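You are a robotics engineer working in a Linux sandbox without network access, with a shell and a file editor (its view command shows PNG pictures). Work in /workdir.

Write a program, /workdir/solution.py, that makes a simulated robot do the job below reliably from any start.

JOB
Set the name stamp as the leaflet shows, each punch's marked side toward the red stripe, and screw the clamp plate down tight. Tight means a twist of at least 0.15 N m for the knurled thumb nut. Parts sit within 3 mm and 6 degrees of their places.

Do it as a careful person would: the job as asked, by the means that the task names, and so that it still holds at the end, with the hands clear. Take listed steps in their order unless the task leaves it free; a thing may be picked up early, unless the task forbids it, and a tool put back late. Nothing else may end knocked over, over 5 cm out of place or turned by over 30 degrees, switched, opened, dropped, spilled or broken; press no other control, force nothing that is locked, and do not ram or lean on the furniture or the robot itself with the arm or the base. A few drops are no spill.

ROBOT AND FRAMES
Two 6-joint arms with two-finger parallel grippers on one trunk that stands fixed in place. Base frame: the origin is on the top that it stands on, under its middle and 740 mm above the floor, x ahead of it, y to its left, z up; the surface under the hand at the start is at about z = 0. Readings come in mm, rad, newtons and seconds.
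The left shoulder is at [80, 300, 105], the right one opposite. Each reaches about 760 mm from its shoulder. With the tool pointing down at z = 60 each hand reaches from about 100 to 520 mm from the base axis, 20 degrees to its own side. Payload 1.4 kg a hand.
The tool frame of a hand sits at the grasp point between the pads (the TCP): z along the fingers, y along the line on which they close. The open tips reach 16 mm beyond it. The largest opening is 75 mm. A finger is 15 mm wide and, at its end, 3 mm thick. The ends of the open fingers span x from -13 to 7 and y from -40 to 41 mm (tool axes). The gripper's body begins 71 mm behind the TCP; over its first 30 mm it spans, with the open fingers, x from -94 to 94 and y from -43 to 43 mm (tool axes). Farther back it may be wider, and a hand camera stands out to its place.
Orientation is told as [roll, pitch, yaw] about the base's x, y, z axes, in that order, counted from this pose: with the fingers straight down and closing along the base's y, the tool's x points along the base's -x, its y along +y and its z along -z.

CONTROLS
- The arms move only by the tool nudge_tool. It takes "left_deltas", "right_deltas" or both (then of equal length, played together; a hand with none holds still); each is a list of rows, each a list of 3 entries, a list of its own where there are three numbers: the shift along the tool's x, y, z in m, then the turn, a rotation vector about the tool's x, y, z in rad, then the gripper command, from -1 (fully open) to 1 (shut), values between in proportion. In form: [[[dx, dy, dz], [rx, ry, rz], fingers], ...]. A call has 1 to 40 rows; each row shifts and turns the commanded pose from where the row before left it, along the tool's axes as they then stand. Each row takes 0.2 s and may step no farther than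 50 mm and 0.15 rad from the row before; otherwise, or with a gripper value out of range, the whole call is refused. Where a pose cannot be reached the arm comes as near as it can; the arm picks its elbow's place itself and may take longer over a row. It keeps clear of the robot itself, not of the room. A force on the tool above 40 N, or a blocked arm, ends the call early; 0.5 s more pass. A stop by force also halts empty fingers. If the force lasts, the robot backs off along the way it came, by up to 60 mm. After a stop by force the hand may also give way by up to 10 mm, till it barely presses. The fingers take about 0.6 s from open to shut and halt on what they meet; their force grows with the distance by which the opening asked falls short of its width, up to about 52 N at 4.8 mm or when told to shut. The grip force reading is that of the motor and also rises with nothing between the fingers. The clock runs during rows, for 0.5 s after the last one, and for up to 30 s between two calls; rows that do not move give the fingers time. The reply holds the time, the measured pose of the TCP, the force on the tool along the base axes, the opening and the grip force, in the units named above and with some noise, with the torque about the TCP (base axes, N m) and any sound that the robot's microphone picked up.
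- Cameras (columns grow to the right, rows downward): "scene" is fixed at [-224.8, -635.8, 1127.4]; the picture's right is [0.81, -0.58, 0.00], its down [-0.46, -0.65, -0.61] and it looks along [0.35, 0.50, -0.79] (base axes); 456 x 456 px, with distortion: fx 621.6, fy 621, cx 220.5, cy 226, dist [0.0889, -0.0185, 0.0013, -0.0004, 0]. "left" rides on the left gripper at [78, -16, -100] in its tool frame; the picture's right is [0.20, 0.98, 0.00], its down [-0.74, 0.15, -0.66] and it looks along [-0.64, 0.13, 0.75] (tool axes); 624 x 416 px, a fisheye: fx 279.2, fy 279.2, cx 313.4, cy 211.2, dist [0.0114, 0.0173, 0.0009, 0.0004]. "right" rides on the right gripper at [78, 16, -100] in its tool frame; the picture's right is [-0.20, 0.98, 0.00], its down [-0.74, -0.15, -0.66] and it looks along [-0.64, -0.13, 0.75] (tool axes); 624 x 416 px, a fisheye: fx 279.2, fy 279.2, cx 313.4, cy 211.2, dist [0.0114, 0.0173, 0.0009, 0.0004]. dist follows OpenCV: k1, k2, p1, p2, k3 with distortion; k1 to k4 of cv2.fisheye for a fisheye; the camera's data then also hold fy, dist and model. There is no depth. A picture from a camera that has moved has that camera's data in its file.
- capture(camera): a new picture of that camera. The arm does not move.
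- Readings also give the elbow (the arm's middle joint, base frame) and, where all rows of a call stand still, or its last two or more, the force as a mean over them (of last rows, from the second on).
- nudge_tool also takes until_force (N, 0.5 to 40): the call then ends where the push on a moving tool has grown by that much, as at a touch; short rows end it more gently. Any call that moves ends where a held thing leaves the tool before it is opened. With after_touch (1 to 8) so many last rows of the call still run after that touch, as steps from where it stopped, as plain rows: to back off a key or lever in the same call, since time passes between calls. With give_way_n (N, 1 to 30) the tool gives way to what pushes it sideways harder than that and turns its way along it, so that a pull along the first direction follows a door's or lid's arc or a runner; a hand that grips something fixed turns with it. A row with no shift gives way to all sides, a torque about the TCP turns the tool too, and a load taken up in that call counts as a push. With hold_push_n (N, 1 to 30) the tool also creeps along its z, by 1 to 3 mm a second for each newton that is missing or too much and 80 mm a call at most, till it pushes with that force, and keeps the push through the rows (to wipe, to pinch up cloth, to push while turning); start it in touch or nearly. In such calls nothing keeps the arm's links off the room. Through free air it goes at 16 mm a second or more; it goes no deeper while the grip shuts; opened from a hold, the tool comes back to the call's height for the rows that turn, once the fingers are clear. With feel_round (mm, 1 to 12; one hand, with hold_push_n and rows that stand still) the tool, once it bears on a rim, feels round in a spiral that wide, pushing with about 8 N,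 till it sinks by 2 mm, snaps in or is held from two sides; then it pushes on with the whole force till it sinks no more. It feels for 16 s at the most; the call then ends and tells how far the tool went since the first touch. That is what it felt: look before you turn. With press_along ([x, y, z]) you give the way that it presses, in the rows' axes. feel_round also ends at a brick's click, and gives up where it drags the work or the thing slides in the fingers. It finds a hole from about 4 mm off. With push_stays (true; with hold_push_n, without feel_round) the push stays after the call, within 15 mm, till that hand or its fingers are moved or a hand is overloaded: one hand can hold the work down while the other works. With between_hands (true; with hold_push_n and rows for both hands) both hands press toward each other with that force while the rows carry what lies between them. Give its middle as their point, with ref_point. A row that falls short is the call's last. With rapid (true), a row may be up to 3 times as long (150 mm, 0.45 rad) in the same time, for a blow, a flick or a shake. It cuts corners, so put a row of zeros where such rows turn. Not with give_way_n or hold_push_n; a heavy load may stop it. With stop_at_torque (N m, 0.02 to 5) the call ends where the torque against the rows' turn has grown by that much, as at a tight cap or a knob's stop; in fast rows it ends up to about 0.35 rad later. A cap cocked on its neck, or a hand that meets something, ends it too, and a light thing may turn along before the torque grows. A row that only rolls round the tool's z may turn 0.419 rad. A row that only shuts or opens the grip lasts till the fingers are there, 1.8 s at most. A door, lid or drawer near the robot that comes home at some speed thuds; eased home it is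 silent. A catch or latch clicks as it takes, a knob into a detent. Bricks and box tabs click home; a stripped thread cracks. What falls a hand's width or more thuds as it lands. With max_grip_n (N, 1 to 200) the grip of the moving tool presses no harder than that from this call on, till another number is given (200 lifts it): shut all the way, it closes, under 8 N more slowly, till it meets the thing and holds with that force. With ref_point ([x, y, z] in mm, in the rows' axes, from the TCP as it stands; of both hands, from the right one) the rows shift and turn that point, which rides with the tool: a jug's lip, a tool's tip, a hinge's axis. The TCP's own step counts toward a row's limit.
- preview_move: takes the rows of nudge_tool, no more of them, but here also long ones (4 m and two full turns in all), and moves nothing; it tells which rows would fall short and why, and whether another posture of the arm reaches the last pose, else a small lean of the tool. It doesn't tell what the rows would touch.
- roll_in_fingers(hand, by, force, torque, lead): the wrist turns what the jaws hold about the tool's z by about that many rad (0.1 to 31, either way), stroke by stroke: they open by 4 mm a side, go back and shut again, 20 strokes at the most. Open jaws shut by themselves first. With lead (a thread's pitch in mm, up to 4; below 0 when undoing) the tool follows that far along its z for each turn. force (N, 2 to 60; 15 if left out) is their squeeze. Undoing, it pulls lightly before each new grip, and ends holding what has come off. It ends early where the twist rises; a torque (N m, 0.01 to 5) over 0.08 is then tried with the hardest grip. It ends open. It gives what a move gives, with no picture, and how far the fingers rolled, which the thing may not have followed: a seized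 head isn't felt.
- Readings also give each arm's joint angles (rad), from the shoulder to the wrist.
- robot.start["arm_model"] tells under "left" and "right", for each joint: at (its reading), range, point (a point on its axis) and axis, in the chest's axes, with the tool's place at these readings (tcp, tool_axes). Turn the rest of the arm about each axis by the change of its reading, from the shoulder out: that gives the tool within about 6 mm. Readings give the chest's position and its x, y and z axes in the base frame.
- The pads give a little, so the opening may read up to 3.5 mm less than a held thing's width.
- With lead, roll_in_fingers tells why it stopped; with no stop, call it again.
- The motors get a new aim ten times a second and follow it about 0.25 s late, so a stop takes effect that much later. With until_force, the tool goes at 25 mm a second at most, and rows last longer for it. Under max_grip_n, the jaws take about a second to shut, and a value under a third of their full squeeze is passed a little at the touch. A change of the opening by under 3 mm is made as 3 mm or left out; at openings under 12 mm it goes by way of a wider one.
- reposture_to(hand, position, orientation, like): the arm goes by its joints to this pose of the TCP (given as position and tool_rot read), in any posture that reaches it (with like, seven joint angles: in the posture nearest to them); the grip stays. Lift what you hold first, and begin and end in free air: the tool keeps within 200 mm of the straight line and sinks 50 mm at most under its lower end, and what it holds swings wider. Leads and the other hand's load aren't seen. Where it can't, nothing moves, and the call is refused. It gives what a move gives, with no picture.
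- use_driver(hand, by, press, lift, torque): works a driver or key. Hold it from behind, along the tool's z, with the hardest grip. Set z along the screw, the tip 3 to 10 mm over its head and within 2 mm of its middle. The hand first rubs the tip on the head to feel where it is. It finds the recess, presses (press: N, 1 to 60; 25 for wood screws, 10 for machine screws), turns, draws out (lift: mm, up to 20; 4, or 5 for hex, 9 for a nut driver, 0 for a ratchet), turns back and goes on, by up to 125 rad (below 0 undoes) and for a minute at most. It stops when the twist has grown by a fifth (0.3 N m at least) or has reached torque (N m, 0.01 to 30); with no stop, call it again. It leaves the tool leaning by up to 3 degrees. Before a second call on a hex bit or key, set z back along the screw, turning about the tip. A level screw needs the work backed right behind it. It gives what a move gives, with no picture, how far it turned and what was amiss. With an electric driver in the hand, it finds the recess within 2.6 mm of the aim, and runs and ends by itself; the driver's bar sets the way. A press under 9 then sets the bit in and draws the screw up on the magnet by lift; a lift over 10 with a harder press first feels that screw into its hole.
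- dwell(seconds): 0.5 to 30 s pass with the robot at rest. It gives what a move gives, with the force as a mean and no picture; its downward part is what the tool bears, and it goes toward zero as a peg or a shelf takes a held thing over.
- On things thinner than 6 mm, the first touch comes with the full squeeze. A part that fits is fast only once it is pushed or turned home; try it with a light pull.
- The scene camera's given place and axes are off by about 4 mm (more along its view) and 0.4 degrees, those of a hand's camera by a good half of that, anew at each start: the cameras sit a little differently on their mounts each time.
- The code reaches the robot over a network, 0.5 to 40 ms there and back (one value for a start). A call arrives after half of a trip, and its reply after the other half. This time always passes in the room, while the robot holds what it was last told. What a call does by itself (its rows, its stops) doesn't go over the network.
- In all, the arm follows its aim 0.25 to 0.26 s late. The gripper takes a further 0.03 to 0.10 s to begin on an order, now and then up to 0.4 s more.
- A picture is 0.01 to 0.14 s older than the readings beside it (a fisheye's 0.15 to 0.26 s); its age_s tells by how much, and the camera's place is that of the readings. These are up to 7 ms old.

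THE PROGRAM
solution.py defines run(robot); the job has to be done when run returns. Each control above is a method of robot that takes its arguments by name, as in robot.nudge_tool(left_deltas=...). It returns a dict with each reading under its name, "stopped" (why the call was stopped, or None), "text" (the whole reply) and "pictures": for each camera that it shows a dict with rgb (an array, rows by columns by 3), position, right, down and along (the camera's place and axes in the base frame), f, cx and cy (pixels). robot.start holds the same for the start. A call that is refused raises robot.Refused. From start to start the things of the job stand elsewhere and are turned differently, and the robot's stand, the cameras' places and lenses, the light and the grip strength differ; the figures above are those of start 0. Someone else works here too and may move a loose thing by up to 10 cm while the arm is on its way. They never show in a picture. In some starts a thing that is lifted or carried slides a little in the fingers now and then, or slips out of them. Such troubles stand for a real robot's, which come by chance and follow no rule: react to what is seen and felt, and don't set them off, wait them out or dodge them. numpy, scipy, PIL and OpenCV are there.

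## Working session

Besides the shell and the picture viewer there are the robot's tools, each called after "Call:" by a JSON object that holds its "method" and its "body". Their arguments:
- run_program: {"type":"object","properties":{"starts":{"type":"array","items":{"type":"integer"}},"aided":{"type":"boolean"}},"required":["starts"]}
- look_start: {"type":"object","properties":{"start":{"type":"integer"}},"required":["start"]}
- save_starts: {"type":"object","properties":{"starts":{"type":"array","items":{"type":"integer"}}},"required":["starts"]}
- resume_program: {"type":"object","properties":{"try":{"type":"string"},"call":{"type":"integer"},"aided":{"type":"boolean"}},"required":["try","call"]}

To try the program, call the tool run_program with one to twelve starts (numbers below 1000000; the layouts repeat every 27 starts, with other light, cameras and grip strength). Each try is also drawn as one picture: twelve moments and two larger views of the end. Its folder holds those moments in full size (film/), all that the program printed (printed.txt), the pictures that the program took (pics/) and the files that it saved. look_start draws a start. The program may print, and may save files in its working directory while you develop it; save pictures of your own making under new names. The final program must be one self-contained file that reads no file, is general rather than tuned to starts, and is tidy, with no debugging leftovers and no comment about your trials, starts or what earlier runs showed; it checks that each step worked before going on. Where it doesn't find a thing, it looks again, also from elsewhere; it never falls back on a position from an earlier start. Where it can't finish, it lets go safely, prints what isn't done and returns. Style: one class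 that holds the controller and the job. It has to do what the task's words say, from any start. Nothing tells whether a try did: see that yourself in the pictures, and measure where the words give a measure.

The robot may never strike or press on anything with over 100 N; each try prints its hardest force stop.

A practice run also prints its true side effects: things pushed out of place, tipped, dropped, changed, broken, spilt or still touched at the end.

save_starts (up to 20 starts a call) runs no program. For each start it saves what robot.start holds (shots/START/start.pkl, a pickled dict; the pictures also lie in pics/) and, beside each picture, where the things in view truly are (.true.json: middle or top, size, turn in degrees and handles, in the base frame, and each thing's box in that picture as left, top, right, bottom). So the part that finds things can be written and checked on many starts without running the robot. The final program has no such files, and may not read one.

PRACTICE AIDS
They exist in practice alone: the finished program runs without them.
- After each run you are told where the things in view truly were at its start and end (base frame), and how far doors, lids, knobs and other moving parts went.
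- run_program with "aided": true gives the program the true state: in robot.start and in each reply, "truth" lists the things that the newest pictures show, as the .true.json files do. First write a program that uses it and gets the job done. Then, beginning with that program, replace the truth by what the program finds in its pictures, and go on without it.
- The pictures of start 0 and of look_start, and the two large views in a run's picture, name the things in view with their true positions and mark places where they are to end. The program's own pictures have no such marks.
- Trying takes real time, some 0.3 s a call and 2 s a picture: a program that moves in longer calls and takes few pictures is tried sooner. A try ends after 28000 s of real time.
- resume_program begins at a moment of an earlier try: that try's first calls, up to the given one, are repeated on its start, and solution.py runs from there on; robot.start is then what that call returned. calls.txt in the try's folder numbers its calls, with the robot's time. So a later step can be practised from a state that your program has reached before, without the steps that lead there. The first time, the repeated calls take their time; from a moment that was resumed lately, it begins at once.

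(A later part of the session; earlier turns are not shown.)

Call:
{"method": "run_program", "body": {"starts": [14,17,30,35,42,52,45,29,31,36,37,38], "aided": true}}

```text
start 14: the program did not end by itself; ended at 144 s after 60 calls; force stops 0; side effects: none; picture: runs/020_start14/film.png
truly, at the start (base frame, mm): letter punch middle [102.0, -179.0, 8.0], turned 69.0 degrees; letter punch middle [375.0, 191.0, 25.0], turned 150.0 degrees; letter punch middle [93.0, 130.0, 8.0], turned -134.0 degrees; letter punch middle [376.0, 233.0, 25.0], turned -172.0 degrees; letter punch middle [169.0, -242.0, 25.0], turned -65.0 degrees; letter punch middle [391.0, 74.0, 25.0], turned -170.0 degrees; letter punch middle [361.0, -343.0, 25.0], turned 134.0 degrees; letter punch middle [269.0, 315.0, 25.0], turned 81.0 degrees; letter punch middle [265.0, 30.0, 25.0], turned 116.0 degrees; letter punch middle [105.0, 191.0, 8.0], turned 76.0 degrees; letter punch middle [418.0, 209.0, 25.0], turned 16.0 degrees; letter punch middle [101.0, -105.0, 8.0], turned -91.0 degrees; letter punch middle [427.0, -126.0, 25.0], turned 115.0 degrees; clamp plate middle [210.0, 0.0, 22.0], turned -90.0 degrees; knurled thumb nut middle [442.0, 140.0, 14.0], turned 154.0 degrees; knurled thumb nut middle [429.0, -200.0, 14.0], turned 86.0 degrees
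truly, at the end (base frame, mm): letter punch middle [102.0, -179.0, 8.0], turned 69.0 degrees; letter punch middle [375.0, 191.0, 25.0], turned 150.0 degrees; letter punch middle [93.0, 130.0, 8.0], turned -134.0 degrees; letter punch middle [376.0, 233.0, 25.0], turned -172.0 degrees; letter punch middle [169.0, -242.0, 25.0], turned -65.0 degrees; letter punch middle [391.0, 74.0, 25.0], turned -170.0 degrees; letter punch middle [361.0, -343.0, 25.0], turned 134.0 degrees; letter punch middle [269.0, 315.0, 25.0], turned 81.0 degrees; letter punch middle [265.0, 30.0, 25.0], turned 116.0 degrees; letter punch middle [105.0, 191.0, 8.0], turned 76.0 degrees; letter punch middle [418.0, 209.0, 25.0], turned 16.0 degrees; letter punch middle [101.0, -105.0, 8.0], turned -91.0 degrees; letter punch middle [427.0, -126.0, 25.0], turned 115.0 degrees; clamp plate middle [210.0, 0.0, 22.0], turned -90.0 degrees; knurled thumb nut middle [442.0, 140.0, 14.0], turned 154.0 degrees; knurled thumb nut middle [429.0, -200.0, 14.0], turned 86.0 degrees

start 17: the program ran to its end; ended at 1602 s after 646 calls; force stops 0; side effects: none; picture: runs/020_start17/film.png
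truly, at the start (base frame, mm): letter punch middle [218.0, -415.0, 25.0], turned -34.0 degrees; letter punch middle [395.0, 89.0, 25.0], turned -147.0 degrees; letter punch middle [154.0, -55.0, 25.0], turned 23.0 degrees; letter punch middle [279.0, 103.0, 25.0], turned 2.0 degrees; letter punch middle [149.0, -311.0, 25.0], turned 69.0 degrees; letter punch middle [396.0, 49.0, 25.0], turned 64.0 degrees; letter punch middle [385.0, -303.0, 25.0], turned -122.0 degrees; letter punch middle [431.0, 246.0, 25.0], turned -51.0 degrees; letter punch middle [446.0, -243.0, 25.0], turned 80.0 degrees; letter punch middle [152.0, 213.0, 25.0], turned 65.0 degrees; letter punch middle [446.0, -91.0, 25.0], turned -31.0 degrees; letter punch middle [189.0, -361.0, 25.0], turned -51.0 degrees; letter punch middle [389.0, -189.0, 25.0], turned 124.0 degrees; clamp plate middle [210.0, -50.0, 22.0], turned -90.0 degrees; knurled thumb nut middle [459.0, 97.0, 12.0], turned 63.0 degrees; knurled thumb nut middle [371.0, -246.0, 14.0], turned 3.0 degrees
truly, at the end (base frame, mm): letter punch middle [339.0, -117.0, 31.0], turned -90.0 degrees; letter punch middle [339.0, -98.0, 31.0], turned -90.0 degrees; letter punch middle [339.0, -79.0, 31.0], turned -90.0 degrees; letter punch middle [339.0, -60.0, 31.0], turned -90.0 degrees; letter punch middle [309.0, -50.0, 31.0], turned -90.0 degrees; letter punch middle [339.0, -21.0, 31.0], turned -90.0 degrees; letter punch middle [339.0, -2.0, 31.0], turned -90.0 degrees; letter punch middle [339.0, -41.0, 31.0], turned -90.0 degrees; letter punch middle [309.0, -88.0, 31.0], turned -90.0 degrees; letter punch middle [309.0, -69.0, 31.0], turned -89.0 degrees; letter punch middle [339.0, 16.0, 31.0], turned -90.0 degrees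; letter punch middle [309.0, -12.0, 31.0], turned -90.0 degrees; letter punch middle [309.0, -31.0, 31.0], turned -90.0 degrees; clamp plate middle [324.0, -51.0, 30.0], turned -90.0 degrees; knurled thumb nut middle [324.0, -162.0, 38.0], turned -16.0 degrees; knurled thumb nut middle [324.0, 62.0, 38.0], turned 71.0 degrees
Trouble with the right nut: the nut is no longer where it was seen.
Trouble with the right nut: the nut is no longer where it was seen.

start 30: the program ran to its end; ended at 1437 s after 619 calls; force stops 0; side effects: none; picture: runs/020_start30/film.png
truly, at the start (base frame, mm): letter punch middle [207.0, -344.0, 25.0], turned 159.0 degrees; letter punch middle [332.0, 161.0, 25.0], turned -120.0 degrees; letter punch middle [170.0, -37.0, 16.0], turned 97.0 degrees; letter punch middle [439.0, -28.0, 25.0], turned -63.0 degrees; letter punch middle [260.0, -270.0, 25.0], turned -17.0 degrees; letter punch middle [492.0, 94.0, 25.0], turned 56.0 degrees; letter punch middle [536.0, -320.0, 8.0], turned 90.0 degrees; letter punch middle [356.0, 256.0, 25.0], turned 74.0 degrees; letter punch middle [403.0, -236.0, 25.0], turned -170.0 degrees; letter punch middle [171.0, 130.0, 16.0], turned -96.0 degrees; letter punch middle [438.0, 20.0, 25.0], turned 142.0 degrees; letter punch middle [190.0, -213.0, 25.0], turned -173.0 degrees; letter punch middle [469.0, -166.0, 25.0], turned 174.0 degrees; clamp plate middle [260.0, -50.0, 22.0], turned -90.0 degrees; knurled thumb nut middle [504.0, 170.0, 14.0], turned -19.0 degrees; knurled thumb nut middle [478.0, -86.0, 14.0], turned -60.0 degrees
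truly, at the end (base frame, mm): letter punch middle [390.0, -116.0, 31.0], turned -90.0 degrees; letter punch middle [389.0, -97.0, 31.0], turned -90.0 degrees; letter punch middle [389.0, -78.0, 31.0], turned -90.0 degrees; letter punch middle [359.0, -68.0, 31.0], turned -90.0 degrees; letter punch middle [389.0, 17.0, 31.0], turned -90.0 degrees; letter punch middle [359.0, -11.0, 31.0], turned -89.0 degrees; letter punch middle [389.0, -2.0, 31.0], turned -90.0 degrees; letter punch middle [389.0, -40.0, 31.0], turned -90.0 degrees; letter punch middle [359.0, -87.0, 31.0], turned -90.0 degrees; letter punch middle [389.0, -59.0, 31.0], turned -90.0 degrees; letter punch middle [359.0, -49.0, 31.0], turned -89.0 degrees; letter punch middle [389.0, -21.0, 31.0], turned -90.0 degrees; letter punch middle [359.0, -30.0, 31.0], turned -90.0 degrees; clamp plate middle [375.0, -49.0, 30.0], turned -89.0 degrees; knurled thumb nut middle [374.0, 63.0, 38.0], turned -64.0 degrees; knurled thumb nut middle [375.0, -161.0, 38.0], turned 136.0 degrees

start 35: the program ran to its end; ended at 1497 s after 619 calls; force stops 0; side effects: none; picture: runs/020_start35/film.png
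truly, at the start (base frame, mm): letter punch middle [221.0, -192.0, 25.0], turned -116.0 degrees; letter punch middle [315.0, 137.0, 25.0], turned -145.0 degrees; letter punch middle [270.0, 430.0, 25.0], turned -78.0 degrees; letter punch middle [447.0, 165.0, 25.0], turned -163.0 degrees; letter punch middle [262.0, -78.0, 25.0], turned 8.0 degrees; letter punch middle [443.0, 43.0, 25.0], turned -66.0 degrees; letter punch middle [429.0, -151.0, 25.0], turned 18.0 degrees; letter punch middle [498.0, 426.0, 25.0], turned -45.0 degrees; letter punch middle [395.0, -25.0, 25.0], turned -51.0 degrees; letter punch middle [285.0, 337.0, 25.0], turned -2.0 degrees; letter punch middle [528.0, 224.0, 8.0], turned -135.0 degrees; letter punch middle [173.0, -141.0, 16.0], turned -83.0 degrees; letter punch middle [442.0, 127.0, 25.0], turned 102.0 degrees; clamp plate middle [260.0, 150.0, 22.0], turned -90.0 degrees; knurled thumb nut middle [459.0, 236.0, 14.0], turned 65.0 degrees; knurled thumb nut middle [458.0, -23.0, 14.0], turned 76.0 degrees
truly, at the end (base frame, mm): letter punch middle [390.0, 84.0, 31.0], turned -90.0 degrees; letter punch middle [390.0, 103.0, 31.0], turned -90.0 degrees; letter punch middle [390.0, 122.0, 31.0], turned -91.0 degrees; letter punch middle [390.0, 141.0, 31.0], turned -89.0 degrees; letter punch middle [390.0, 160.0, 31.0], turned -89.0 degrees; letter punch middle [389.0, 179.0, 31.0], turned -90.0 degrees; letter punch middle [389.0, 198.0, 31.0], turned -90.0 degrees; letter punch middle [390.0, 217.0, 31.0], turned -90.0 degrees; letter punch middle [360.0, 112.0, 31.0], turned -89.0 degrees; letter punch middle [360.0, 131.0, 31.0], turned -90.0 degrees; letter punch middle [360.0, 150.0, 31.0], turned -90.0 degrees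; letter punch middle [359.0, 169.0, 31.0], turned -90.0 degrees; letter punch middle [359.0, 189.0, 31.0], turned -90.0 degrees; clamp plate middle [261.0, 151.0, 22.0], turned -90.0 degrees; knurled thumb nut middle [459.0, 236.0, 14.0], turned 65.0 degrees; knurled thumb nut middle [458.0, -23.0, 14.0], turned 76.0 degrees
Trouble with punch 6 of line 1: stopped in row 8 (left hand): the held thing left the tool; the commanded pose is now the measured one.
Trouble with punch 3 of line 2: the punch is no longer where it was seen.
Trouble with punch 3 of line 2: stopped in row 6 (right hand): the held thing left the tool; the commanded pose is now the measured one.
Trouble with the clamp plate: stopped in row 7 (left hand): the held thing left the tool; the commanded pose is now the measured one.
Trouble with the clamp plate: the plate is no longer where it was seen.
Trouble with the clamp plate: the plate is no longer where it was seen.
Trouble with the clamp plate: the plate is no longer where it was seen.
Trouble with the clamp plate: the plate is no longer where it was seen.
Trouble with the clamp plate: the plate is no longer where it was seen.
Trouble with the clamp plate: the plate is no longer where it was seen.
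Trouble with the clamp plate: the plate is no longer where it was seen.
Not done: the clamp plate, the left nut, the right nut.

start 42: the program ran to its end; ended at 1667 s after 704 calls; force stops 0; side effects: none; picture: runs/020_start42/film.png
truly, at the start (base frame, mm): letter punch middle [226.0, -211.0, 25.0], turned -122.0 degrees; letter punch middle [497.0, 178.0, 25.0], turned 152.0 degrees; letter punch middle [186.0, 227.0, 25.0], turned 98.0 degrees; letter punch middle [478.0, 87.0, 25.0], turned 159.0 degrees; letter punch middle [237.0, -305.0, 25.0], turned -104.0 degrees; letter punch middle [301.0, 216.0, 25.0], turned -5.0 degrees; letter punch middle [388.0, -319.0, 25.0], turned 7.0 degrees; letter punch middle [394.0, 308.0, 25.0], turned -144.0 degrees; letter punch middle [317.0, 28.0, 25.0], turned 55.0 degrees; letter punch middle [210.0, 326.0, 25.0], turned 24.0 degrees; letter punch middle [462.0, 213.0, 25.0], turned 61.0 degrees; letter punch middle [162.0, -279.0, 8.0], turned 145.0 degrees; letter punch middle [498.0, -131.0, 25.0], turned -175.0 degrees; clamp plate middle [260.0, 50.0, 22.0], turned -90.0 degrees; knurled thumb nut middle [443.0, 21.0, 14.0], turned 66.0 degrees; knurled thumb nut middle [436.0, 123.0, 14.0], turned -11.0 degrees
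truly, at the end (base frame, mm): letter punch middle [390.0, -16.0, 31.0], turned -90.0 degrees; letter punch middle [390.0, 3.0, 31.0], turned -90.0 degrees; letter punch middle [390.0, 22.0, 31.0], turned -90.0 degrees; letter punch middle [390.0, 41.0, 31.0], turned -90.0 degrees; letter punch middle [390.0, 117.0, 31.0], turned -90.0 degrees; letter punch middle [390.0, 79.0, 31.0], turned -90.0 degrees; letter punch middle [390.0, 98.0, 31.0], turned -90.0 degrees; letter punch middle [360.0, 50.0, 31.0], turned -90.0 degrees; letter punch middle [360.0, 13.0, 31.0], turned -90.0 degrees; letter punch middle [360.0, 31.0, 31.0], turned -90.0 degrees; letter punch middle [390.0, 60.0, 31.0], turned -90.0 degrees; letter punch middle [360.0, 88.0, 31.0], turned -90.0 degrees; letter punch middle [360.0, 69.0, 31.0], turned -90.0 degrees; clamp plate middle [376.0, 51.0, 30.0], turned -90.0 degrees; knurled thumb nut middle [375.0, -62.0, 38.0], turned -130.0 degrees; knurled thumb nut middle [375.0, 162.0, 38.0], turned -2.0 degrees

start 52: the program ran to its end; ended at 2295 s after 963 calls; force stops 0; side effects: none; picture: runs/020_start52/film.png
truly, at the start (base frame, mm): letter punch middle [271.0, -275.0, 25.0], turned 113.0 degrees; letter punch middle [521.0, 105.0, 8.0], turned 83.0 degrees; letter punch middle [196.0, 389.0, 25.0], turned -165.0 degrees; letter punch middle [492.0, 223.0, 25.0], turned 55.0 degrees; letter punch middle [210.0, -275.0, 25.0], turned 148.0 degrees; letter punch middle [383.0, 282.0, 25.0], turned 67.0 degrees; letter punch middle [502.0, -203.0, 25.0], turned -154.0 degrees; letter punch middle [378.0, 364.0, 25.0], turned 53.0 degrees; letter punch middle [486.0, -74.0, 25.0], turned 117.0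 degrees; letter punch middle [271.0, 385.0, 25.0], turned 157.0 degrees; letter punch middle [313.0, 199.0, 25.0], turned -21.0 degrees; letter punch middle [152.0, -128.0, 8.0], turned 70.0 degrees; letter punch middle [444.0, 2.0, 25.0], turned -86.0 degrees; clamp plate middle [260.0, 50.0, 22.0], turned -90.0 degrees; knurled thumb nut middle [437.0, 278.0, 14.0], turned -142.0 degrees; knurled thumb nut middle [475.0, -34.0, 14.0], turned -88.0 degrees
truly, at the end (base frame, mm): letter punch middle [391.0, -17.0, 31.0], turned -90.0 degrees; letter punch middle [391.0, 3.0, 31.0], turned -90.0 degrees; letter punch middle [391.0, 21.0, 31.0], turned -90.0 degrees; letter punch middle [391.0, 41.0, 31.0], turned -90.0 degrees; letter punch middle [391.0, 116.0, 31.0], turned -90.0 degrees; letter punch middle [391.0, 78.0, 31.0], turned -90.0 degrees; letter punch middle [391.0, 97.0, 31.0], turned -90.0 degrees; letter punch middle [391.0, 60.0, 31.0], turned -90.0 degrees; letter punch middle [361.0, 12.0, 31.0], turned -90.0 degrees; letter punch middle [361.0, 31.0, 31.0], turned -90.0 degrees; letter punch middle [361.0, 50.0, 31.0], turned -90.0 degrees; letter punch middle [361.0, 88.0, 31.0], turned -90.0 degrees; letter punch middle [361.0, 69.0, 31.0], turned -90.0 degrees; clamp plate middle [375.0, 51.0, 30.0], turned -90.0 degrees; knurled thumb nut middle [376.0, 162.0, 38.0], turned -175.0 degrees; knurled thumb nut middle [376.0, -62.0, 38.0], turned 88.0 degrees
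Trouble with punch 5 of line 1: stopped in row 8 (left hand): the held thing left the tool; the commanded pose is now the measured one.
Trouble with punch 5 of line 1: the punch does not go into its pocket.
Trouble with punch 5 of line 1: the punch is no longer where it was seen.
Trouble with punch 7 of line 1: the punch is no longer where it was seen.
Trouble with punch 3 of line 2: stopped in row 7 (left hand): the held thing left the tool; the commanded pose is now the measured one.

start 45: the program ran to its end; ended at 2972 s after 1377 calls; force stops 0; side effects: none; picture: runs/020_start45/film.png
truly, at the start (base frame, mm): letter punch middle [137.0, -28.0, 25.0], turned -22.0 degrees; letter punch middle [399.0, 230.0, 25.0], turned 77.0 degrees; letter punch middle [113.0, 15.0, 16.0], turned -3.0 degrees; letter punch middle [434.0, 149.0, 25.0], turned -32.0 degrees; letter punch middle [406.0, -11.0, 25.0], turned 77.0 degrees; letter punch middle [277.0, -348.0, 25.0], turned 169.0 degrees; letter punch middle [274.0, 366.0, 25.0], turned -114.0 degrees; letter punch middle [417.0, -86.0, 25.0], turned 49.0 degrees; letter punch middle [154.0, 252.0, 25.0], turned -76.0 degrees; letter punch middle [404.0, 192.0, 25.0], turned 115.0 degrees; letter punch middle [187.0, -155.0, 25.0], turned -20.0 degrees; letter punch middle [266.0, -143.0, 25.0], turned 45.0 degrees; clamp plate middle [210.0, 0.0, 22.0], turned -90.0 degrees; knurled thumb nut middle [313.0, 229.0, 14.0], turned -97.0 degrees; knurled thumb nut middle [459.0, 20.0, 12.0], turned 57.0 degrees; spare punch middle [276.0, -276.0, 25.0], turned -85.0 degrees
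truly, at the end (base frame, mm): letter punch middle [340.0, -67.0, 31.0], turned -90.0 degrees; letter punch middle [340.0, -47.0, 31.0], turned -90.0 degrees; letter punch middle [340.0, -28.0, 31.0], turned -90.0 degrees; letter punch middle [340.0, -9.0, 31.0], turned -90.0 degrees; letter punch middle [310.0, 0.0, 31.0], turned -90.0 degrees; letter punch middle [310.0, 38.0, 31.0], turned -90.0 degrees; letter punch middle [340.0, 47.0, 31.0], turned -90.0 degrees; letter punch middle [340.0, 9.0, 31.0], turned -90.0 degrees; letter punch middle [310.0, -38.0, 31.0], turned -89.0 degrees; letter punch middle [310.0, -19.0, 31.0], turned -90.0 degrees; letter punch middle [340.0, 66.0, 31.0], turned -89.0 degrees; letter punch middle [340.0, 29.0, 31.0], turned -90.0 degrees; letter punch middle [310.0, 19.0, 31.0], turned -90.0 degrees; clamp plate middle [325.0, -1.0, 30.0], turned -90.0 degrees; knurled thumb nut middle [325.0, 112.0, 38.0], turned 75.0 degrees; knurled thumb nut middle [326.0, -112.0, 38.0], turned 28.0 degrees
Trouble with the clamp plate: the plate does not go over the punches and studs.
Trouble with the clamp plate: the plate does not go over the punches and studs.
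Trouble with the clamp plate: the plate does not go over the punches and studs.
Trouble with the clamp plate: the plate does not go over the punches and studs.
Trouble with the clamp plate: the plate does not go over the punches and studs.
Trouble with the right nut: the nut is no longer where it was seen.
Trouble with the right nut: the nut is no longer where it was seen.
Trouble with the right nut: the nut is no longer where it was seen.
Trouble with the right nut: the nut is no longer where it was seen.
Trouble with the right nut: the nut is no longer where it was seen.

start 29: the program ran to its end; ended at 1578 s after 699 calls; force stops 0; side effects: none; picture: runs/020_start29/film.png
truly, at the start (base frame, mm): letter punch middle [204.0, -73.0, 25.0], turned 13.0 degrees; letter punch middle [314.0, 264.0, 25.0], turned -55.0 degrees; letter punch middle [158.0, 193.0, 8.0], turned 92.0 degrees; letter punch middle [494.0, 241.0, 25.0], turned 166.0 degrees; letter punch middle [227.0, -270.0, 25.0], turned 56.0 degrees; letter punch middle [460.0, -23.0, 25.0], turned -34.0 degrees; letter punch middle [371.0, -288.0, 25.0], turned 97.0 degrees; letter punch middle [420.0, 375.0, 25.0], turned 105.0 degrees; letter punch middle [437.0, 87.0, 25.0], turned -53.0 degrees; letter punch middle [210.0, 344.0, 25.0], turned -158.0 degrees; letter punch middle [316.0, 56.0, 25.0], turned 135.0 degrees; letter punch middle [254.0, -316.0, 25.0], turned 120.0 degrees; letter punch middle [472.0, 152.0, 25.0], turned -139.0 degrees; clamp plate middle [260.0, 50.0, 22.0], turned -90.0 degrees; knurled thumb nut middle [419.0, 222.0, 14.0], turned 158.0 degrees; knurled thumb nut middle [464.0, -95.0, 14.0], turned -18.0 degrees
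truly, at the end (base frame, mm): letter punch middle [389.0, -16.0, 31.0], turned -90.0 degrees; letter punch middle [389.0, 3.0, 31.0], turned -90.0 degrees; letter punch middle [389.0, 21.0, 31.0], turned -90.0 degrees; letter punch middle [389.0, 40.0, 31.0], turned -90.0 degrees; letter punch middle [359.0, 50.0, 31.0], turned -90.0 degrees; letter punch middle [389.0, 78.0, 31.0], turned -90.0 degrees; letter punch middle [389.0, 98.0, 31.0], turned -91.0 degrees; letter punch middle [389.0, 60.0, 31.0], turned -89.0 degrees; letter punch middle [359.0, 12.0, 31.0], turned -90.0 degrees; letter punch middle [359.0, 31.0, 31.0], turned -90.0 degrees; letter punch middle [389.0, 117.0, 31.0], turned -90.0 degrees; letter punch middle [359.0, 69.0, 31.0], turned -90.0 degrees; letter punch middle [359.0, 88.0, 31.0], turned -90.0 degrees; clamp plate middle [374.0, 50.0, 30.0], turned -90.0 degrees; knurled thumb nut middle [374.0, 162.0, 38.0], turned 142.0 degrees; knurled thumb nut middle [375.0, -62.0, 38.0], turned -173.0 degrees

start 31: the program ran to its end; ended at 1862 s after 778 calls; force stops 0; side effects: none; picture: runs/020_start31/film.png
truly, at the start (base frame, mm): letter punch middle [232.0, -111.0, 25.0], turned 68.0 degrees; letter punch middle [484.0, 83.0, 25.0], turned -142.0 degrees; letter punch middle [245.0, 405.0, 25.0], turned 38.0 degrees; letter punch middle [441.0, 190.0, 25.0], turned -27.0 degrees; letter punch middle [197.0, 117.0, 25.0], turned 110.0 degrees; letter punch middle [319.0, 192.0, 25.0], turned -27.0 degrees; letter punch middle [437.0, -281.0, 25.0], turned 78.0 degrees; letter punch middle [543.0, 330.0, 8.0], turned 97.0 degrees; letter punch middle [367.0, -111.0, 25.0], turned -116.0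 degrees; letter punch middle [190.0, 194.0, 25.0], turned 179.0 degrees; letter punch middle [456.0, 45.0, 25.0], turned -160.0 degrees; letter punch middle [164.0, 14.0, 8.0], turned 180.0 degrees; letter punch middle [450.0, 141.0, 25.0], turned 98.0 degrees; clamp plate middle [260.0, 50.0, 22.0], turned -90.0 degrees; knurled thumb nut middle [489.0, -14.0, 14.0], turned 149.0 degrees; knurled thumb nut middle [498.0, -97.0, 14.0], turned -145.0 degrees
truly, at the end (base frame, mm): letter punch middle [390.0, -16.0, 31.0], turned -90.0 degrees; letter punch middle [390.0, 3.0, 31.0], turned -90.0 degrees; letter punch middle [390.0, 22.0, 31.0], turned -91.0 degrees; letter punch middle [390.0, 41.0, 31.0], turned -89.0 degrees; letter punch middle [390.0, 117.0, 31.0], turned -90.0 degrees; letter punch middle [390.0, 79.0, 31.0], turned -90.0 degrees; letter punch middle [390.0, 98.0, 31.0], turned -90.0 degrees; letter punch middle [360.0, 51.0, 31.0], turned -90.0 degrees; letter punch middle [360.0, 12.0, 31.0], turned -90.0 degrees; letter punch middle [360.0, 31.0, 31.0], turned -90.0 degrees; letter punch middle [390.0, 60.0, 31.0], turned -90.0 degrees; letter punch middle [360.0, 89.0, 31.0], turned -90.0 degrees; letter punch middle [360.0, 69.0, 31.0], turned -90.0 degrees; clamp plate middle [374.0, 51.0, 30.0], turned -90.0 degrees; knurled thumb nut middle [375.0, -62.0, 38.0], turned -134.0 degrees; knurled thumb nut middle [375.0, 162.0, 38.0], turned 103.0 degrees

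start 36: the program did not end by itself; ended at 140 s after 57 calls; force stops 0; side effects: none; picture: runs/020_start36/film.png
truly, at the start (base frame, mm): letter punch middle [102.0, -155.0, 8.0], turned -95.0 degrees; letter punch middle [394.0, 111.0, 25.0], turned -9.0 degrees; letter punch middle [144.0, -75.0, 25.0], turned -147.0 degrees; letter punch middle [450.0, -27.0, 25.0], turned 7.0 degrees; letter punch middle [138.0, 50.0, 25.0], turned 170.0 degrees; letter punch middle [258.0, 200.0, 25.0], turned 140.0 degrees; letter punch middle [330.0, -339.0, 25.0], turned -80.0 degrees; letter punch middle [305.0, 294.0, 25.0], turned -73.0 degrees; letter punch middle [452.0, -113.0, 25.0], turned -37.0 degrees; letter punch middle [161.0, 198.0, 25.0], turned 144.0 degrees; letter punch middle [423.0, 36.0, 25.0], turned -86.0 degrees; letter punch middle [185.0, -338.0, 25.0], turned -90.0 degrees; letter punch middle [296.0, 155.0, 25.0], turned 122.0 degrees; clamp plate middle [210.0, 0.0, 22.0], turned -90.0 degrees; knurled thumb nut middle [386.0, 225.0, 14.0], turned -97.0 degrees; knurled thumb nut middle [403.0, -155.0, 14.0], turned 107.0 degrees
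truly, at the end (base frame, mm): letter punch middle [102.0, -155.0, 8.0], turned -95.0 degrees; letter punch middle [144.0, -75.0, 25.0], turned -147.0 degrees; letter punch middle [450.0, -27.0, 25.0], turned 7.0 degrees; letter punch middle [138.0, 50.0, 25.0], turned 170.0 degrees; letter punch middle [258.0, 200.0, 25.0], turned 140.0 degrees; letter punch middle [330.0, -339.0, 25.0], turned -80.0 degrees; letter punch middle [305.0, 294.0, 25.0], turned -73.0 degrees; letter punch middle [452.0, -113.0, 25.0], turned -37.0 degrees; letter punch middle [161.0, 198.0, 25.0], turned 144.0 degrees; letter punch middle [423.0, 36.0, 25.0], turned -86.0 degrees; letter punch middle [185.0, -338.0, 25.0], turned -90.0 degrees; letter punch middle [296.0, 155.0, 25.0], turned 122.0 degrees; clamp plate middle [210.0, 0.0, 22.0], turned -90.0 degrees; knurled thumb nut middle [403.0, -155.0, 14.0], turned 107.0 degrees; spare punch middle [276.0, -276.0, 25.0], turned -85.0 degrees; spare punch middle [276.0, -228.0, 25.0], turned -93.0 degrees

start 37: the program ran to its end; ended at 7967 s after 3447 calls; force stops 0; side effects: mark nut0 is still touched; picture: runs/020_start37/film.png
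truly, at the start (base frame, mm): letter punch middle [186.0, -157.0, 25.0], turned 12.0 degrees; letter punch middle [495.0, 323.0, 25.0], turned 75.0 degrees; letter punch middle [159.0, 297.0, 16.0], turned -13.0 degrees; letter punch middle [494.0, 258.0, 25.0], turned 82.0 degrees; letter punch middle [152.0, 95.0, 8.0], turned -68.0 degrees; letter punch middle [383.0, 316.0, 25.0], turned 39.0 degrees; letter punch middle [452.0, -175.0, 25.0], turned 134.0 degrees; letter punch middle [403.0, 443.0, 25.0], turned -123.0 degrees; letter punch middle [430.0, -116.0, 25.0], turned -100.0 degrees; letter punch middle [204.0, 125.0, 25.0], turned 109.0 degrees; letter punch middle [490.0, 225.0, 25.0], turned 135.0 degrees; letter punch middle [199.0, -67.0, 25.0], turned -136.0 degrees; letter punch middle [435.0, -21.0, 25.0], turned -154.0 degrees; clamp plate middle [260.0, 100.0, 22.0], turned -90.0 degrees; knurled thumb nut middle [447.0, 28.0, 14.0], turned 92.0 degrees; knurled thumb nut middle [438.0, 112.0, 14.0], turned -135.0 degrees
truly, at the end (base frame, mm): letter punch middle [391.0, 33.0, 31.0], turned -90.0 degrees; letter punch middle [391.0, 52.0, 31.0], turned -90.0 degrees; letter punch middle [391.0, 71.0, 31.0], turned -90.0 degrees; letter punch middle [361.0, 80.0, 31.0], turned -90.0 degrees; letter punch middle [361.0, 100.0, 31.0], turned -90.0 degrees; letter punch middle [361.0, 119.0, 31.0], turned -90.0 degrees; letter punch middle [391.0, 147.0, 31.0], turned -90.0 degrees; letter punch middle [391.0, 109.0, 31.0], turned -90.0 degrees; letter punch middle [361.0, 62.0, 31.0], turned -90.0 degrees; letter punch middle [391.0, 90.0, 31.0], turned -91.0 degrees; letter punch middle [391.0, 166.0, 31.0], turned -90.0 degrees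; letter punch middle [391.0, 128.0, 31.0], turned -91.0 degrees; letter punch middle [361.0, 138.0, 31.0], turned -90.0 degrees; clamp plate middle [376.0, 100.0, 30.0], turned -90.0 degrees; knurled thumb nut middle [253.0, -43.0, 60.0], turned -12.0 degrees; knurled thumb nut middle [376.0, 211.0, 38.0], turned -123.0 degrees
Trouble with punch 2 of line 2: the punch does not go into its pocket.
Trouble with punch 3 of line 2: stopped in row 6 (left hand): the held thing left the tool; the commanded pose is now the measured one.
Trouble with the right nut: the nut could not be brought into a good grasp.
Trouble with the right nut: the nut could not be brought into a good grasp.
Trouble with the right nut: stopped in row 7 (left hand): the held thing left the tool; the commanded pose is now the measured one.
Trouble with the right nut: the nut is no longer where it was seen.
Trouble with the right nut: the nut could not be brought into a good grasp.
Trouble with the right nut: the nut could not be brought into a good grasp.
Trouble with the right nut: the nut could not be brought into a good grasp.
Trouble with the right nut: a pose is out of reach.
Trouble with clearing the hands: a pose is out of reach.
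Trouble with clearing the hands: a pose is out of reach.
Trouble with clearing the hands: a pose is out of reach.
Trouble with clearing the hands: a pose is out of reach.
Trouble with clearing the hands: a pose is out of reach.
Trouble with clearing the hands: a pose is out of reach.
Trouble with clearing the hands: a pose is out of reach.
Trouble with clearing the hands: a pose is out of reach.
Not done: the right nut.

start 38: the program did not end by itself; ended at 127 s after 56 calls; force stops 0; side effects: none; picture: runs/020_start38/film.png
truly, at the start (base frame, mm): letter punch middle [145.0, -215.0, 8.0], turned -103.0 degrees; letter punch middle [336.0, 217.0, 25.0], turned 15.0 degrees; letter punch middle [206.0, 91.0, 25.0], turned 153.0 degrees; letter punch middle [341.0, 252.0, 25.0], turned 168.0 degrees; letter punch middle [188.0, -145.0, 25.0], turned 146.0 degrees; letter punch middle [437.0, -1.0, 25.0], turned -106.0 degrees; letter punch middle [431.0, -269.0, 25.0], turned -179.0 degrees; letter punch middle [348.0, 407.0, 25.0], turned -115.0 degrees; letter punch middle [453.0, -83.0, 25.0], turned 175.0 degrees; letter punch middle [262.0, 384.0, 25.0], turned -19.0 degrees; letter punch middle [452.0, 67.0, 25.0], turned 74.0 degrees; letter punch middle [232.0, -286.0, 25.0], turned -135.0 degrees; letter punch middle [498.0, 110.0, 25.0], turned 9.0 degrees; clamp plate middle [260.0, 50.0, 22.0], turned -90.0 degrees; knurled thumb nut middle [501.0, 51.0, 14.0], turned 52.0 degrees; knurled thumb nut middle [486.0, -19.0, 14.0], turned 7.0 degrees
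truly, at the end (base frame, mm): letter punch middle [336.0, 217.0, 25.0], turned 15.0 degrees; letter punch middle [206.0, 91.0, 25.0], turned 153.0 degrees; letter punch middle [341.0, 252.0, 25.0], turned 168.0 degrees; letter punch middle [188.0, -145.0, 25.0], turned 146.0 degrees; letter punch middle [437.0, -1.0, 25.0], turned -106.0 degrees; letter punch middle [431.0, -269.0, 25.0], turned -179.0 degrees; letter punch middle [348.0, 407.0, 25.0], turned -115.0 degrees; letter punch middle [453.0, -83.0, 25.0], turned 175.0 degrees; letter punch middle [262.0, 384.0, 25.0], turned -19.0 degrees; letter punch middle [452.0, 67.0, 25.0], turned 74.0 degrees; letter punch middle [232.0, -286.0, 25.0], turned -135.0 degrees; letter punch middle [498.0, 110.0, 25.0], turned 9.0 degrees; clamp plate middle [260.0, 50.0, 22.0], turned -90.0 degrees; knurled thumb nut middle [501.0, 51.0, 14.0], turned 52.0 degrees; knurled thumb nut middle [486.0, -19.0, 14.0], turned 7.0 degrees; stamp holder middle [375.0, 50.0, 26.0], turned -90.0 degrees
```

```bash
cd /workdir; for s in 14 36 38; do tail -8 runs/020_start$s/log.txt | cut -c1-200; done
```

```text
60 144   examine nut [146.61 139.84  19.9 ] 3 match 0.68 rival 0.00 free 0.68 [146.97 140.09   9.2 ] [0. 0. 1.] [146.97 140.09   9.2 ] [0. 0. 1.]
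60 144   mark I [ 80.07 191.01] 1 0.05561263 0.57
60 144   mark S [ 131.96 -125.96] 1 0.038138427 0.62
60 144 things R(81,233) A(123,209) I(80,191) H(66,-344) K(-19,-277) V(-126,-242) B(-30,30) L(-19,-228) E(-19,-180) A(-26,315) S(132,-126) S(96,74) punch~(-188,122) punch~(-179,-184) punch~(-180,-105) 
60 144 == punch 1 of line 1 real 271 cpu 45
60 144 base [-288.  -12.    0.] [-300.63    2.05   -2.77] [-294.18    0.76   -3.88]
60 144   plan punch [-188.  122.] 40.4 left -105.0 3.0 -> [ 18. 191.] [0.17 0.98 0.  ] 2 143
60 144   plan punch [-179. -184.] inf direct left -135.0 0.0
56 118   mark S [-36.98 199.8 ] -1 0.22845547 0.60
56 118   mark S [-110.   -337.92] 1 0.030111123 0.61
56 118   mark I [ 99.01 111.03] -1 0.023191305 0.46
56 118 things V(-151,-75) A(-158,50) S(-37,200) S(-110,-338) H(35,-341) K(-19,-276) E(-19,-180) L(-19,-228) B(157,-113) R(155,-27) A(128,36) S(1,155) A(10,294) R(-134,198) I(99,111) punch~(-178,-156) 
56 118 == punch 1 of line 1 real 203 cpu 33
56 118 base [-291.75  -17.09    0.  ] [-288.1    -1.57   -6.28] [-300.84   -1.24   -2.82]
56 118   plan punch [-178. -156.] 42.5 right -97.5 3.0 -> [  42. -163.] [ 0.17 -0.98  0.  ] 2 145
57 118    barred [31.8  11.79] right hand would fall short: row 16, 17 (row 16: the arm would meet the robot's body; short by 5.0 mm and 0.0 rad; no clear posture reaches 
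56 127   examine punch [-198.62 -263.94   15.  ] 3 match 0.46 rival 0.30 free 0.47 [-184.75 -268.16   10.42] [-0.97  0.21 -0.16] [-185.34 -268.8    10.31] [-0.96  0.2  -0.19]
56 127 strays nut [([140.0, -70.0], 144), ([157.0, 1.0], 167)]
56 127   examine nut [140.47 -69.57  19.9 ] 3 match 0.76 rival 0.00 free 0.76 [141.09 -69.08   9.2 ] [0. 0. 1.] [140.96 -68.95   9.47] [-0.  0.  1.]
56 127   examine nut [156.62   1.01  17.04] 3 match 0.64 rival 0.00 free 0.65 [155.91   1.14   9.2 ] [0. 0. 1.] [156.12   1.27   9.6 ] [-0.02 -0.02  1.  ]
56 127   mark S [ 91.97 -50.84] 1 0.1751917 0.47
56 127 things R(-83,334) R(-4,202) A(107,17) I(-9,167) S(-113,-336) K(-19,-276) A(-157,-196) B(108,-133) L(-19,-228) E(-19,-180) V(-139,40) H(86,-319) S(92,-51) A(3,357) S(153,60) punch~(-185,-268) nu
56 127 == punch 1 of line 1 real 244 cpu 39
56 127 base [-352.  -60.    0.] [-337.43  -52.55   -1.8 ] [-331.69  -46.93   -5.83]
```

```bash
cd /workdir && grep -n "" runs/020_start45/log.txt | sed -n '/== the clamp plate/,$p' | cut -c1-190 | head -48
```

```text
221:501 1190 == the clamp plate real 1668 cpu 141
222:501 1190   plan plate [-85.   0.] 0.5 direct left 15.0 0.0
223:505 1203    measure plate None [ 0.01 -0.03  0.    0.    0.    0.  ] 1.0
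224:509 1211    at grasp [-0.17  0.24 -0.66  0.12  0.07  0.02]
225:510 1212    holds 55.4 [-0.57 -0.32 -0.65  0.25  0.07  0.23]
226:512 1214    plate in hand [ 0.11 -0.47 -0.17 -0.22 -0.06 -0.27] 0.85 at [-115.67    1.61   24.42    0.33    0.2    -0.51]
227:514 1217    plate in hand [-0.04  0.11  0.16  0.01 -0.04  0.  ] 0.84 at [ 0.55  3.19 22.26  0.73  0.51  0.48]
228:523 1236    plate in hand [-0.27  0.34  0.77  0.28  0.16  0.18] 0.72 at [ 0.    1.79  7.24  0.53  0.51 -0.14]
229:525 1238    plate in hand [-0.1   0.06  0.21  0.08  0.19  0.05] 0.70 at [-0.32  1.12  6.24  0.07  0.11  0.12]
230:528 1242    plate in hand [ 0.41 -0.4  -0.99 -0.34 -0.06 -0.25] 0.81 at [ 1.03  0.73 27.64 -0.39 -0.25 -0.25]
231:537 1260    plate in hand [-0.51  0.6   1.21  0.47  0.18  0.26] 0.80 at [0.17 0.63 8.75 0.79 0.37 0.24]
232:539 1262    plate in hand [-0.12  0.1   0.32  0.13  0.15  0.13] 0.69 at [-0.08  0.68  6.79  0.15  0.07  0.34]
233:542 1266    plate in hand [ 0.58 -0.66 -1.42 -0.56 -0.17 -0.37] 0.83 at [ 1.63 -0.31 25.75 -0.45 -0.15 -0.16]
234:547 1279    plate in hand [-0.45  0.49  1.07  0.41  0.16  0.21] 0.81 at [0.14 1.06 8.86 0.6  0.67 0.19]
235:549 1281    plate in hand [-0.13  0.15  0.41  0.16  0.15  0.16] 0.68 at [-0.05  0.8   6.91  0.13  0.16  0.2 ]
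236:552 1285    plate in hand [ 0.61 -0.64 -1.49 -0.6  -0.17 -0.41] 0.83 at [ 1.77 -0.2  28.32 -0.52 -0.14 -0.19]
237:558 1299    plate in hand [-0.52  0.53  1.29  0.52  0.17  0.31] 0.83 at [0.2  0.48 9.99 0.61 0.48 0.17]
238:560 1302    plate in hand [ 0.04 -0.02 -0.04 -0.    0.12  0.04] 0.67 at [-0.1   0.16  6.83 -0.18 -0.05  0.06]
239:563 1306    plate in hand [ 0.48 -0.52 -1.25 -0.51 -0.22 -0.36] 0.82 at [ 0.84 -0.18 27.06 -0.42  0.   -0.27]
240:568 1319    plate in hand [-0.54  0.55  1.38  0.55  0.19  0.31] 0.84 at [ 0.16  1.02 10.05  0.56  0.49  0.18]
241:570 1321    plate in hand [ 0.15 -0.16 -0.3  -0.12  0.11 -0.02] 0.66 at [-0.06  0.49  6.71 -0.26  0.03 -0.07]
242:573 1326    plate in hand [ 0.4  -0.49 -1.06 -0.43 -0.25 -0.29] 0.83 at [ 0.47 -1.89 27.95 -0.47 -0.61  0.02]
243:578 1339    plate in hand [-0.55  0.67  1.4   0.55  0.19  0.32] 0.83 at [0.18 0.37 9.98 0.36 0.41 0.21]
244:580 1341    plate in hand [ 0.06 -0.06 -0.16 -0.03  0.12  0.01] 0.69 at [ 0.05  0.44  6.88 -0.31  0.11  0.11]
245:583 1346    plate in hand [ 0.5  -0.56 -1.2  -0.52 -0.19 -0.35] 0.83 at [ 0.98 -0.58 30.22 -0.56 -0.25 -0.28]
246:592 1364    plate in hand [-0.57  0.58  1.38  0.55  0.16  0.33] 0.82 at [ 0.11  1.43 10.    0.45  0.63  0.1 ]
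247:594 1367    plate in hand [ 0.1  -0.11 -0.23 -0.06  0.08  0.01] 0.68 at [-0.3   1.33  6.74 -0.07  0.16  0.14]
248:597 1371    plate in hand [ 0.37 -0.26 -0.91 -0.44 -0.2  -0.31] 0.84 at [ 1.94  0.15 28.69 -0.54 -0.46 -0.07]
249:606 1389    plate in hand [-0.47  0.36  1.14  0.18  0.16  0.28] 0.84 at [0.12 0.97 9.91 0.63 0.35 0.19]
250:608 1391    plate in hand [ 0.07 -0.05 -0.1   0.01  0.13  0.07] 0.65 at [-0.28  0.82  7.01 -0.06 -0.   -0.02]
251:608 1391 TROUBLE the clamp plate the plate does not go over the punches and studs
252:614 1404    put [0.27 0.37 1.81]
253:616 1408   plan plate [-85.   0.] 1.2 direct left 20.0 0.0
254:619 1410    measure plate None [ 1.35 -0.77  0.    0.    0.   -0.13] 1.0
255:621 1416    at grasp [-0.92  0.08 -0.35 -0.05 -0.21 -0.1 ]
256:622 1418    holds 55.4 [-0.93 -0.09  0.11 -0.14 -0.2  -0.04]
257:624 1420    plate in hand [ 0.39 -0.4   0.65 -0.36 -0.16  0.11] 0.79 at [-113.47    1.5    26.51    0.52    0.09   -0.04]
258:626 1423    plate in hand [-0.03  0.09  0.08  0.03 -0.03 -0.02] 0.81 at [ 2.8   1.88 28.16  0.72 -0.08  0.78]
259:635 1441    plate in hand [-0.03  0.01  0.12  0.24  0.02  0.02] 0.88 at [ 0.03  0.73 10.38  0.62  0.26 -0.13]
260:637 1443    plate in hand [-0.01 -0.02  0.03 -0.08  0.08 -0.04] 0.79 at [-0.56  1.16  7.11 -0.35  0.06  0.15]
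261:640 1448    plate in hand [ 0.04  0.03 -0.1   0.02 -0.01 -0.02] 0.83 at [ 0.16 -0.2  30.06  0.09 -0.15  0.01]
262:649 1465    plate in hand [-0.36  0.57  0.79  0.33  0.18  0.21] 0.86 at [0.29 1.25 9.42 0.4  0.45 0.08]
263:651 1467    plate in hand [-0.03  0.    0.18  0.01  0.22  0.05] 0.78 at [-0.03  1.1   7.87  0.19  0.47  0.14]
264:654 1472    plate in hand [ 0.38 -0.52 -0.9  -0.32 -0.1  -0.27] 0.83 at [ 0.67 -0.48 29.8  -0.45 -0.06 -0.07]
265:658 1483    plate in hand [-0.18  0.28  0.43  0.14  0.04  0.14] 0.86 at [-0.03  1.61  8.29  0.1   0.38  0.2 ]
266:660 1486    plate in hand [-0.25  0.26  0.59  0.22  0.22  0.15] 0.80 at [-0.04  1.35  7.92  0.35  0.49  0.12]
267:663 1490    plate in hand [ 0.44 -0.52 -1.   -0.36 -0.14 -0.29] 0.81 at [ 0.81 -0.79 30.24 -0.45 -0.19 -0.16]
268:667 1501    plate in hand [-0.24  0.32  0.53  0.2   0.05  0.17] 0.84 at [-0.05  1.21  8.26  0.37  0.47  0.14]
```

```bash
cd /workdir && cat runs/020_start14/printed.txt | tail -5; free -m; cat /sys/fs/cgroup/memory.max /sys/fs/cgroup/memory.events 2>/dev/null; for s in 17 30 42 52 29 31 37; do echo $s; grep "plate in hand" runs/020_start$s/log.txt | tail -2 | cut -c1-150; done; grep -h "plate in hand" runs/020_start45/log.txt | tail -3
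```

```text
               total        used        free      shared  buff/cache   available
Mem:            3984         324        3209          13         681        3660
Swap:              0           0           0
17
434 1045    plate in hand [-0.24 -0.33  0.66 -0.21  0.1  -0.1 ] 0.98 at [ 0.09 -0.25 10.16  0.01  0.17 -0.09]
436 1047    plate in hand [-0.01 -0.02 -0.1   0.    0.08  0.01] 0.80 at [-1.38 -0.7   4.05  0.15  0.12 -0.25]
30
449 1030    plate in hand [-0.07 -0.07  0.13  0.1   0.05 -0.07] 0.86 at [-0.97  0.89  8.51  0.11  0.17  0.  ]
451 1033    plate in hand [-0.22 -0.24  0.49 -0.14  0.06 -0.09] 0.67 at [-1.41 -0.    2.47 -0.02  0.02  0.01]
42
527 1260    plate in hand [-0.29  0.41  0.65  0.27  0.06  0.15] 0.89 at [ 0.06  1.08  9.36  0.67  0.31 -0.1 ]
529 1263    plate in hand [-0.46  0.58  1.01  0.57  0.18  0.36] 0.71 at [-0.15  1.54  4.21  0.7   0.39  0.48]
52
773 1838    plate in hand [-0.07  0.16  0.24  0.16  0.12  0.08] 0.86 at [-1.    1.55  9.47  0.26  0.15 -0.05]
775 1841    plate in hand [-0.15  0.15  0.29  0.06  0.03  0.05] 0.67 at [-1.25  1.05  2.06 -0.03  0.19  0.03]
29
500 1159    plate in hand [-0.04  0.07  0.11  0.1   0.06  0.06] 0.84 at [-0.57  0.62  8.38  0.28  0.36 -0.11]
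502 1162    plate in hand [-0.18  0.18  0.28  0.07  0.04  0.02] 0.78 at [-1.36  0.23  3.01 -0.05  0.21  0.05]
31
557 1322    plate in hand [-0.15  0.17  0.26  0.09  0.09  0.05] 0.79 at [-1.18  1.42  5.02  0.38  0.65 -0.07]
559 1324    plate in hand [-0.2   0.38  0.55  0.24  0.14  0.15] 0.78 at [-1.33  1.62  3.14  0.16  0.4   0.09]
37
543 1262    plate in hand [-0.19  0.27  0.49  0.16  0.12  0.11] 0.78 at [-0.17  0.6   7.13  0.39  0.15 -0.04]
545 1265    plate in hand [-0.03  0.02  0.01  0.01  0.07 -0.  ] 0.74 at [-0.42  0.45  4.06  0.32  0.22 -0.1 ]
1106 2274    plate in hand [-0.03 -0.08  0.14  0.01 -0.05 -0.  ] 0.86 at [ 1.16 -3.57 23.95 -0.57  0.2  -0.75]
1115 2291    plate in hand [-0.09 -0.16  0.31 -0.02  0.09 -0.04] 0.89 at [ 0.05 -0.25  8.6  -0.31  0.45 -0.16]
1117 2294    plate in hand [-0.17 -0.14  0.33 -0.17  0.14 -0.1 ] 0.69 at [-0.38 -0.54  5.25 -0.17  0.23 -0.21]
```

```bash
cd /workdir && sed -n '/== the right nut/,$p' runs/020_start37/log.txt | cut -c1-200 | head -50
```

```text
621 1460 == the right nut real 2269 cpu 166
621 1460   plan nut [102. -72.] inf direct left 0
621 1460   rescue nut [101.91 -71.97  14.55] 5.7 right 30.00220984178252 20.0 9.0 3.5494318661560857
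625 1473    measure nut None [ 0.25 -0.4   0.    0.    0.    7.52] 0.81
627 1480    at grasp [ 0.42  0.63  0.1  -0.16 -0.15 -0.23]
628 1482    holds 24.6 [ 0.33  0.23 -0.01  0.1  -0.15 -0.12]
633 1493    put [-0.94 -0.87 -0.62]
637 1499 strays punch []
637 1499 strays nut [([109.0, -122.0], 179)]
639 1502   examine nut [ 108.82 -121.68   19.9 ] 2 match 0.81 rival 0.00 free 0.83 [ 111.02 -120.78    9.2 ] [0. 0. 1.] [ 110.64 -121.25   10.21] [-0.04  0.01  1.  ]
639 1502 things K(-19,-276) L(-19,-228) E(-19,-180) nut(111,-121)
639 1502   plan nut [ 111. -121.] inf direct left 0
639 1502   rescue nut [ 111.02 -120.78   14.55] 5.4 right 10.000736613927508 20.0 9.0 1.7570934087259638
642 1511    measure nut None [ 0.14 -0.09  0.    0.    0.    0.16] 0.78
643 1516    at grasp [-0.71 -0.19 -0.03  0.13 -0.18 -0.34]
644 1518    holds 24.6 [-0.58  0.05  0.13  0.24 -0.17 -0.34]
649 1527    put [-0.44 -0.29 -0.44]
653 1534 strays punch []
653 1534 strays nut [([105.0, -126.0], 179)]
655 1537   examine nut [ 104.98 -125.51   19.9 ] 2 match 0.81 rival 0.00 free 0.83 [ 107.43 -124.58    9.2 ] [0. 0. 1.] [ 107.33 -124.87    9.84] [-0.04 -0.01  1.  ]
655 1537 things K(-19,-276) L(-19,-228) E(-19,-180) nut(107,-125)
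655 1537   plan nut [ 107. -125.] inf direct left 0
655 1537   rescue nut [ 107.43 -124.58   14.55] 5.7 right 40.00294645571003 15.0 9.0 4.118050453835116
658 1546    measure nut None [ 0.1  -0.21  0.    0.    0.    1.57] 0.81
659 1550    at grasp [-0.6   0.36 -1.14 -0.2  -0.02 -0.29]
660 1552    holds 24.2 [-0.84  0.74 -0.76 -0.26 -0.08 -0.29]
665 1564    put [ 0.93 -0.19 -0.09]
669 1571 strays punch []
669 1571 strays nut [([69.0, -172.0], 176)]
671 1574   examine nut [  69.23 -171.9    19.9 ] 2 match 0.81 rival 0.00 free 0.82 [  72.13 -172.19    9.2 ] [0. 0. 1.] [  72.19 -172.33    9.59] [-0.03  0.01  1.  ]
671 1574 things K(-19,-276) L(-19,-228) E(-19,-180) nut(72,-172)
671 1574   plan nut [  72. -172.] inf direct left 0
671 1574   rescue nut [  72.13 -172.19   14.55] 4.4 right 10.000736613927508 10.0 6.0 0.471458268118833
674 1583    measure nut None [-0.01  0.12 -0.    0.    0.   -2.53] 0.8
677 1590    at grasp [ 0.12  0.24 -1.13 -0.04  0.26 -0.09]
678 1592    holds 24.6 [ 0.77  0.95 -1.52 -0.18  0.37 -0.2 ]
684 1604    put [-0.46 -0.47 -0.15]
688 1610 strays punch []
688 1610 strays nut [([53.0, -179.0], 175)]
690 1613   examine nut [  52.78 -179.2    19.9 ] 2 match 0.82 rival 0.00 free 0.83 [  54.95 -178.      9.2 ] [0. 0. 1.] [  55.47 -178.      9.3 ] [-0.06  0.    1.  ]
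690 1613 things K(-19,-276) L(-19,-228) E(-19,-180) nut(55,-178)
690 1613   plan nut [  55. -178.] inf direct left 0
690 1613   rescue nut [  54.95 -178.     14.55] 4.3 right 300.02209841782525 0.0 6.0 2.1732951423657
693 1624    measure nut None [-0.44  0.03  0.    0.    0.    1.46] 0.79
695 1630    at grasp [ 0.44 -0.48  1.29  0.17  0.18 -0.02]
696 1631    holds 24.2 [ 0.5  -0.8   1.22  0.32  0.32  0.36]
701 1646    put [-0.65 -1.29 -0.34]
705 1652 strays punch []
705 1652 strays nut [([-99.0, -147.0], 171)]
707 1656   examine nut [ -99.17 -146.55   19.9 ] 2 match 0.76 rival 0.00 free 0.81 [-100.96 -145.27    9.2 ] [0. 0. 1.] [-100.45 -144.23    9.51] [-0.03 -0.1   0.99]
```

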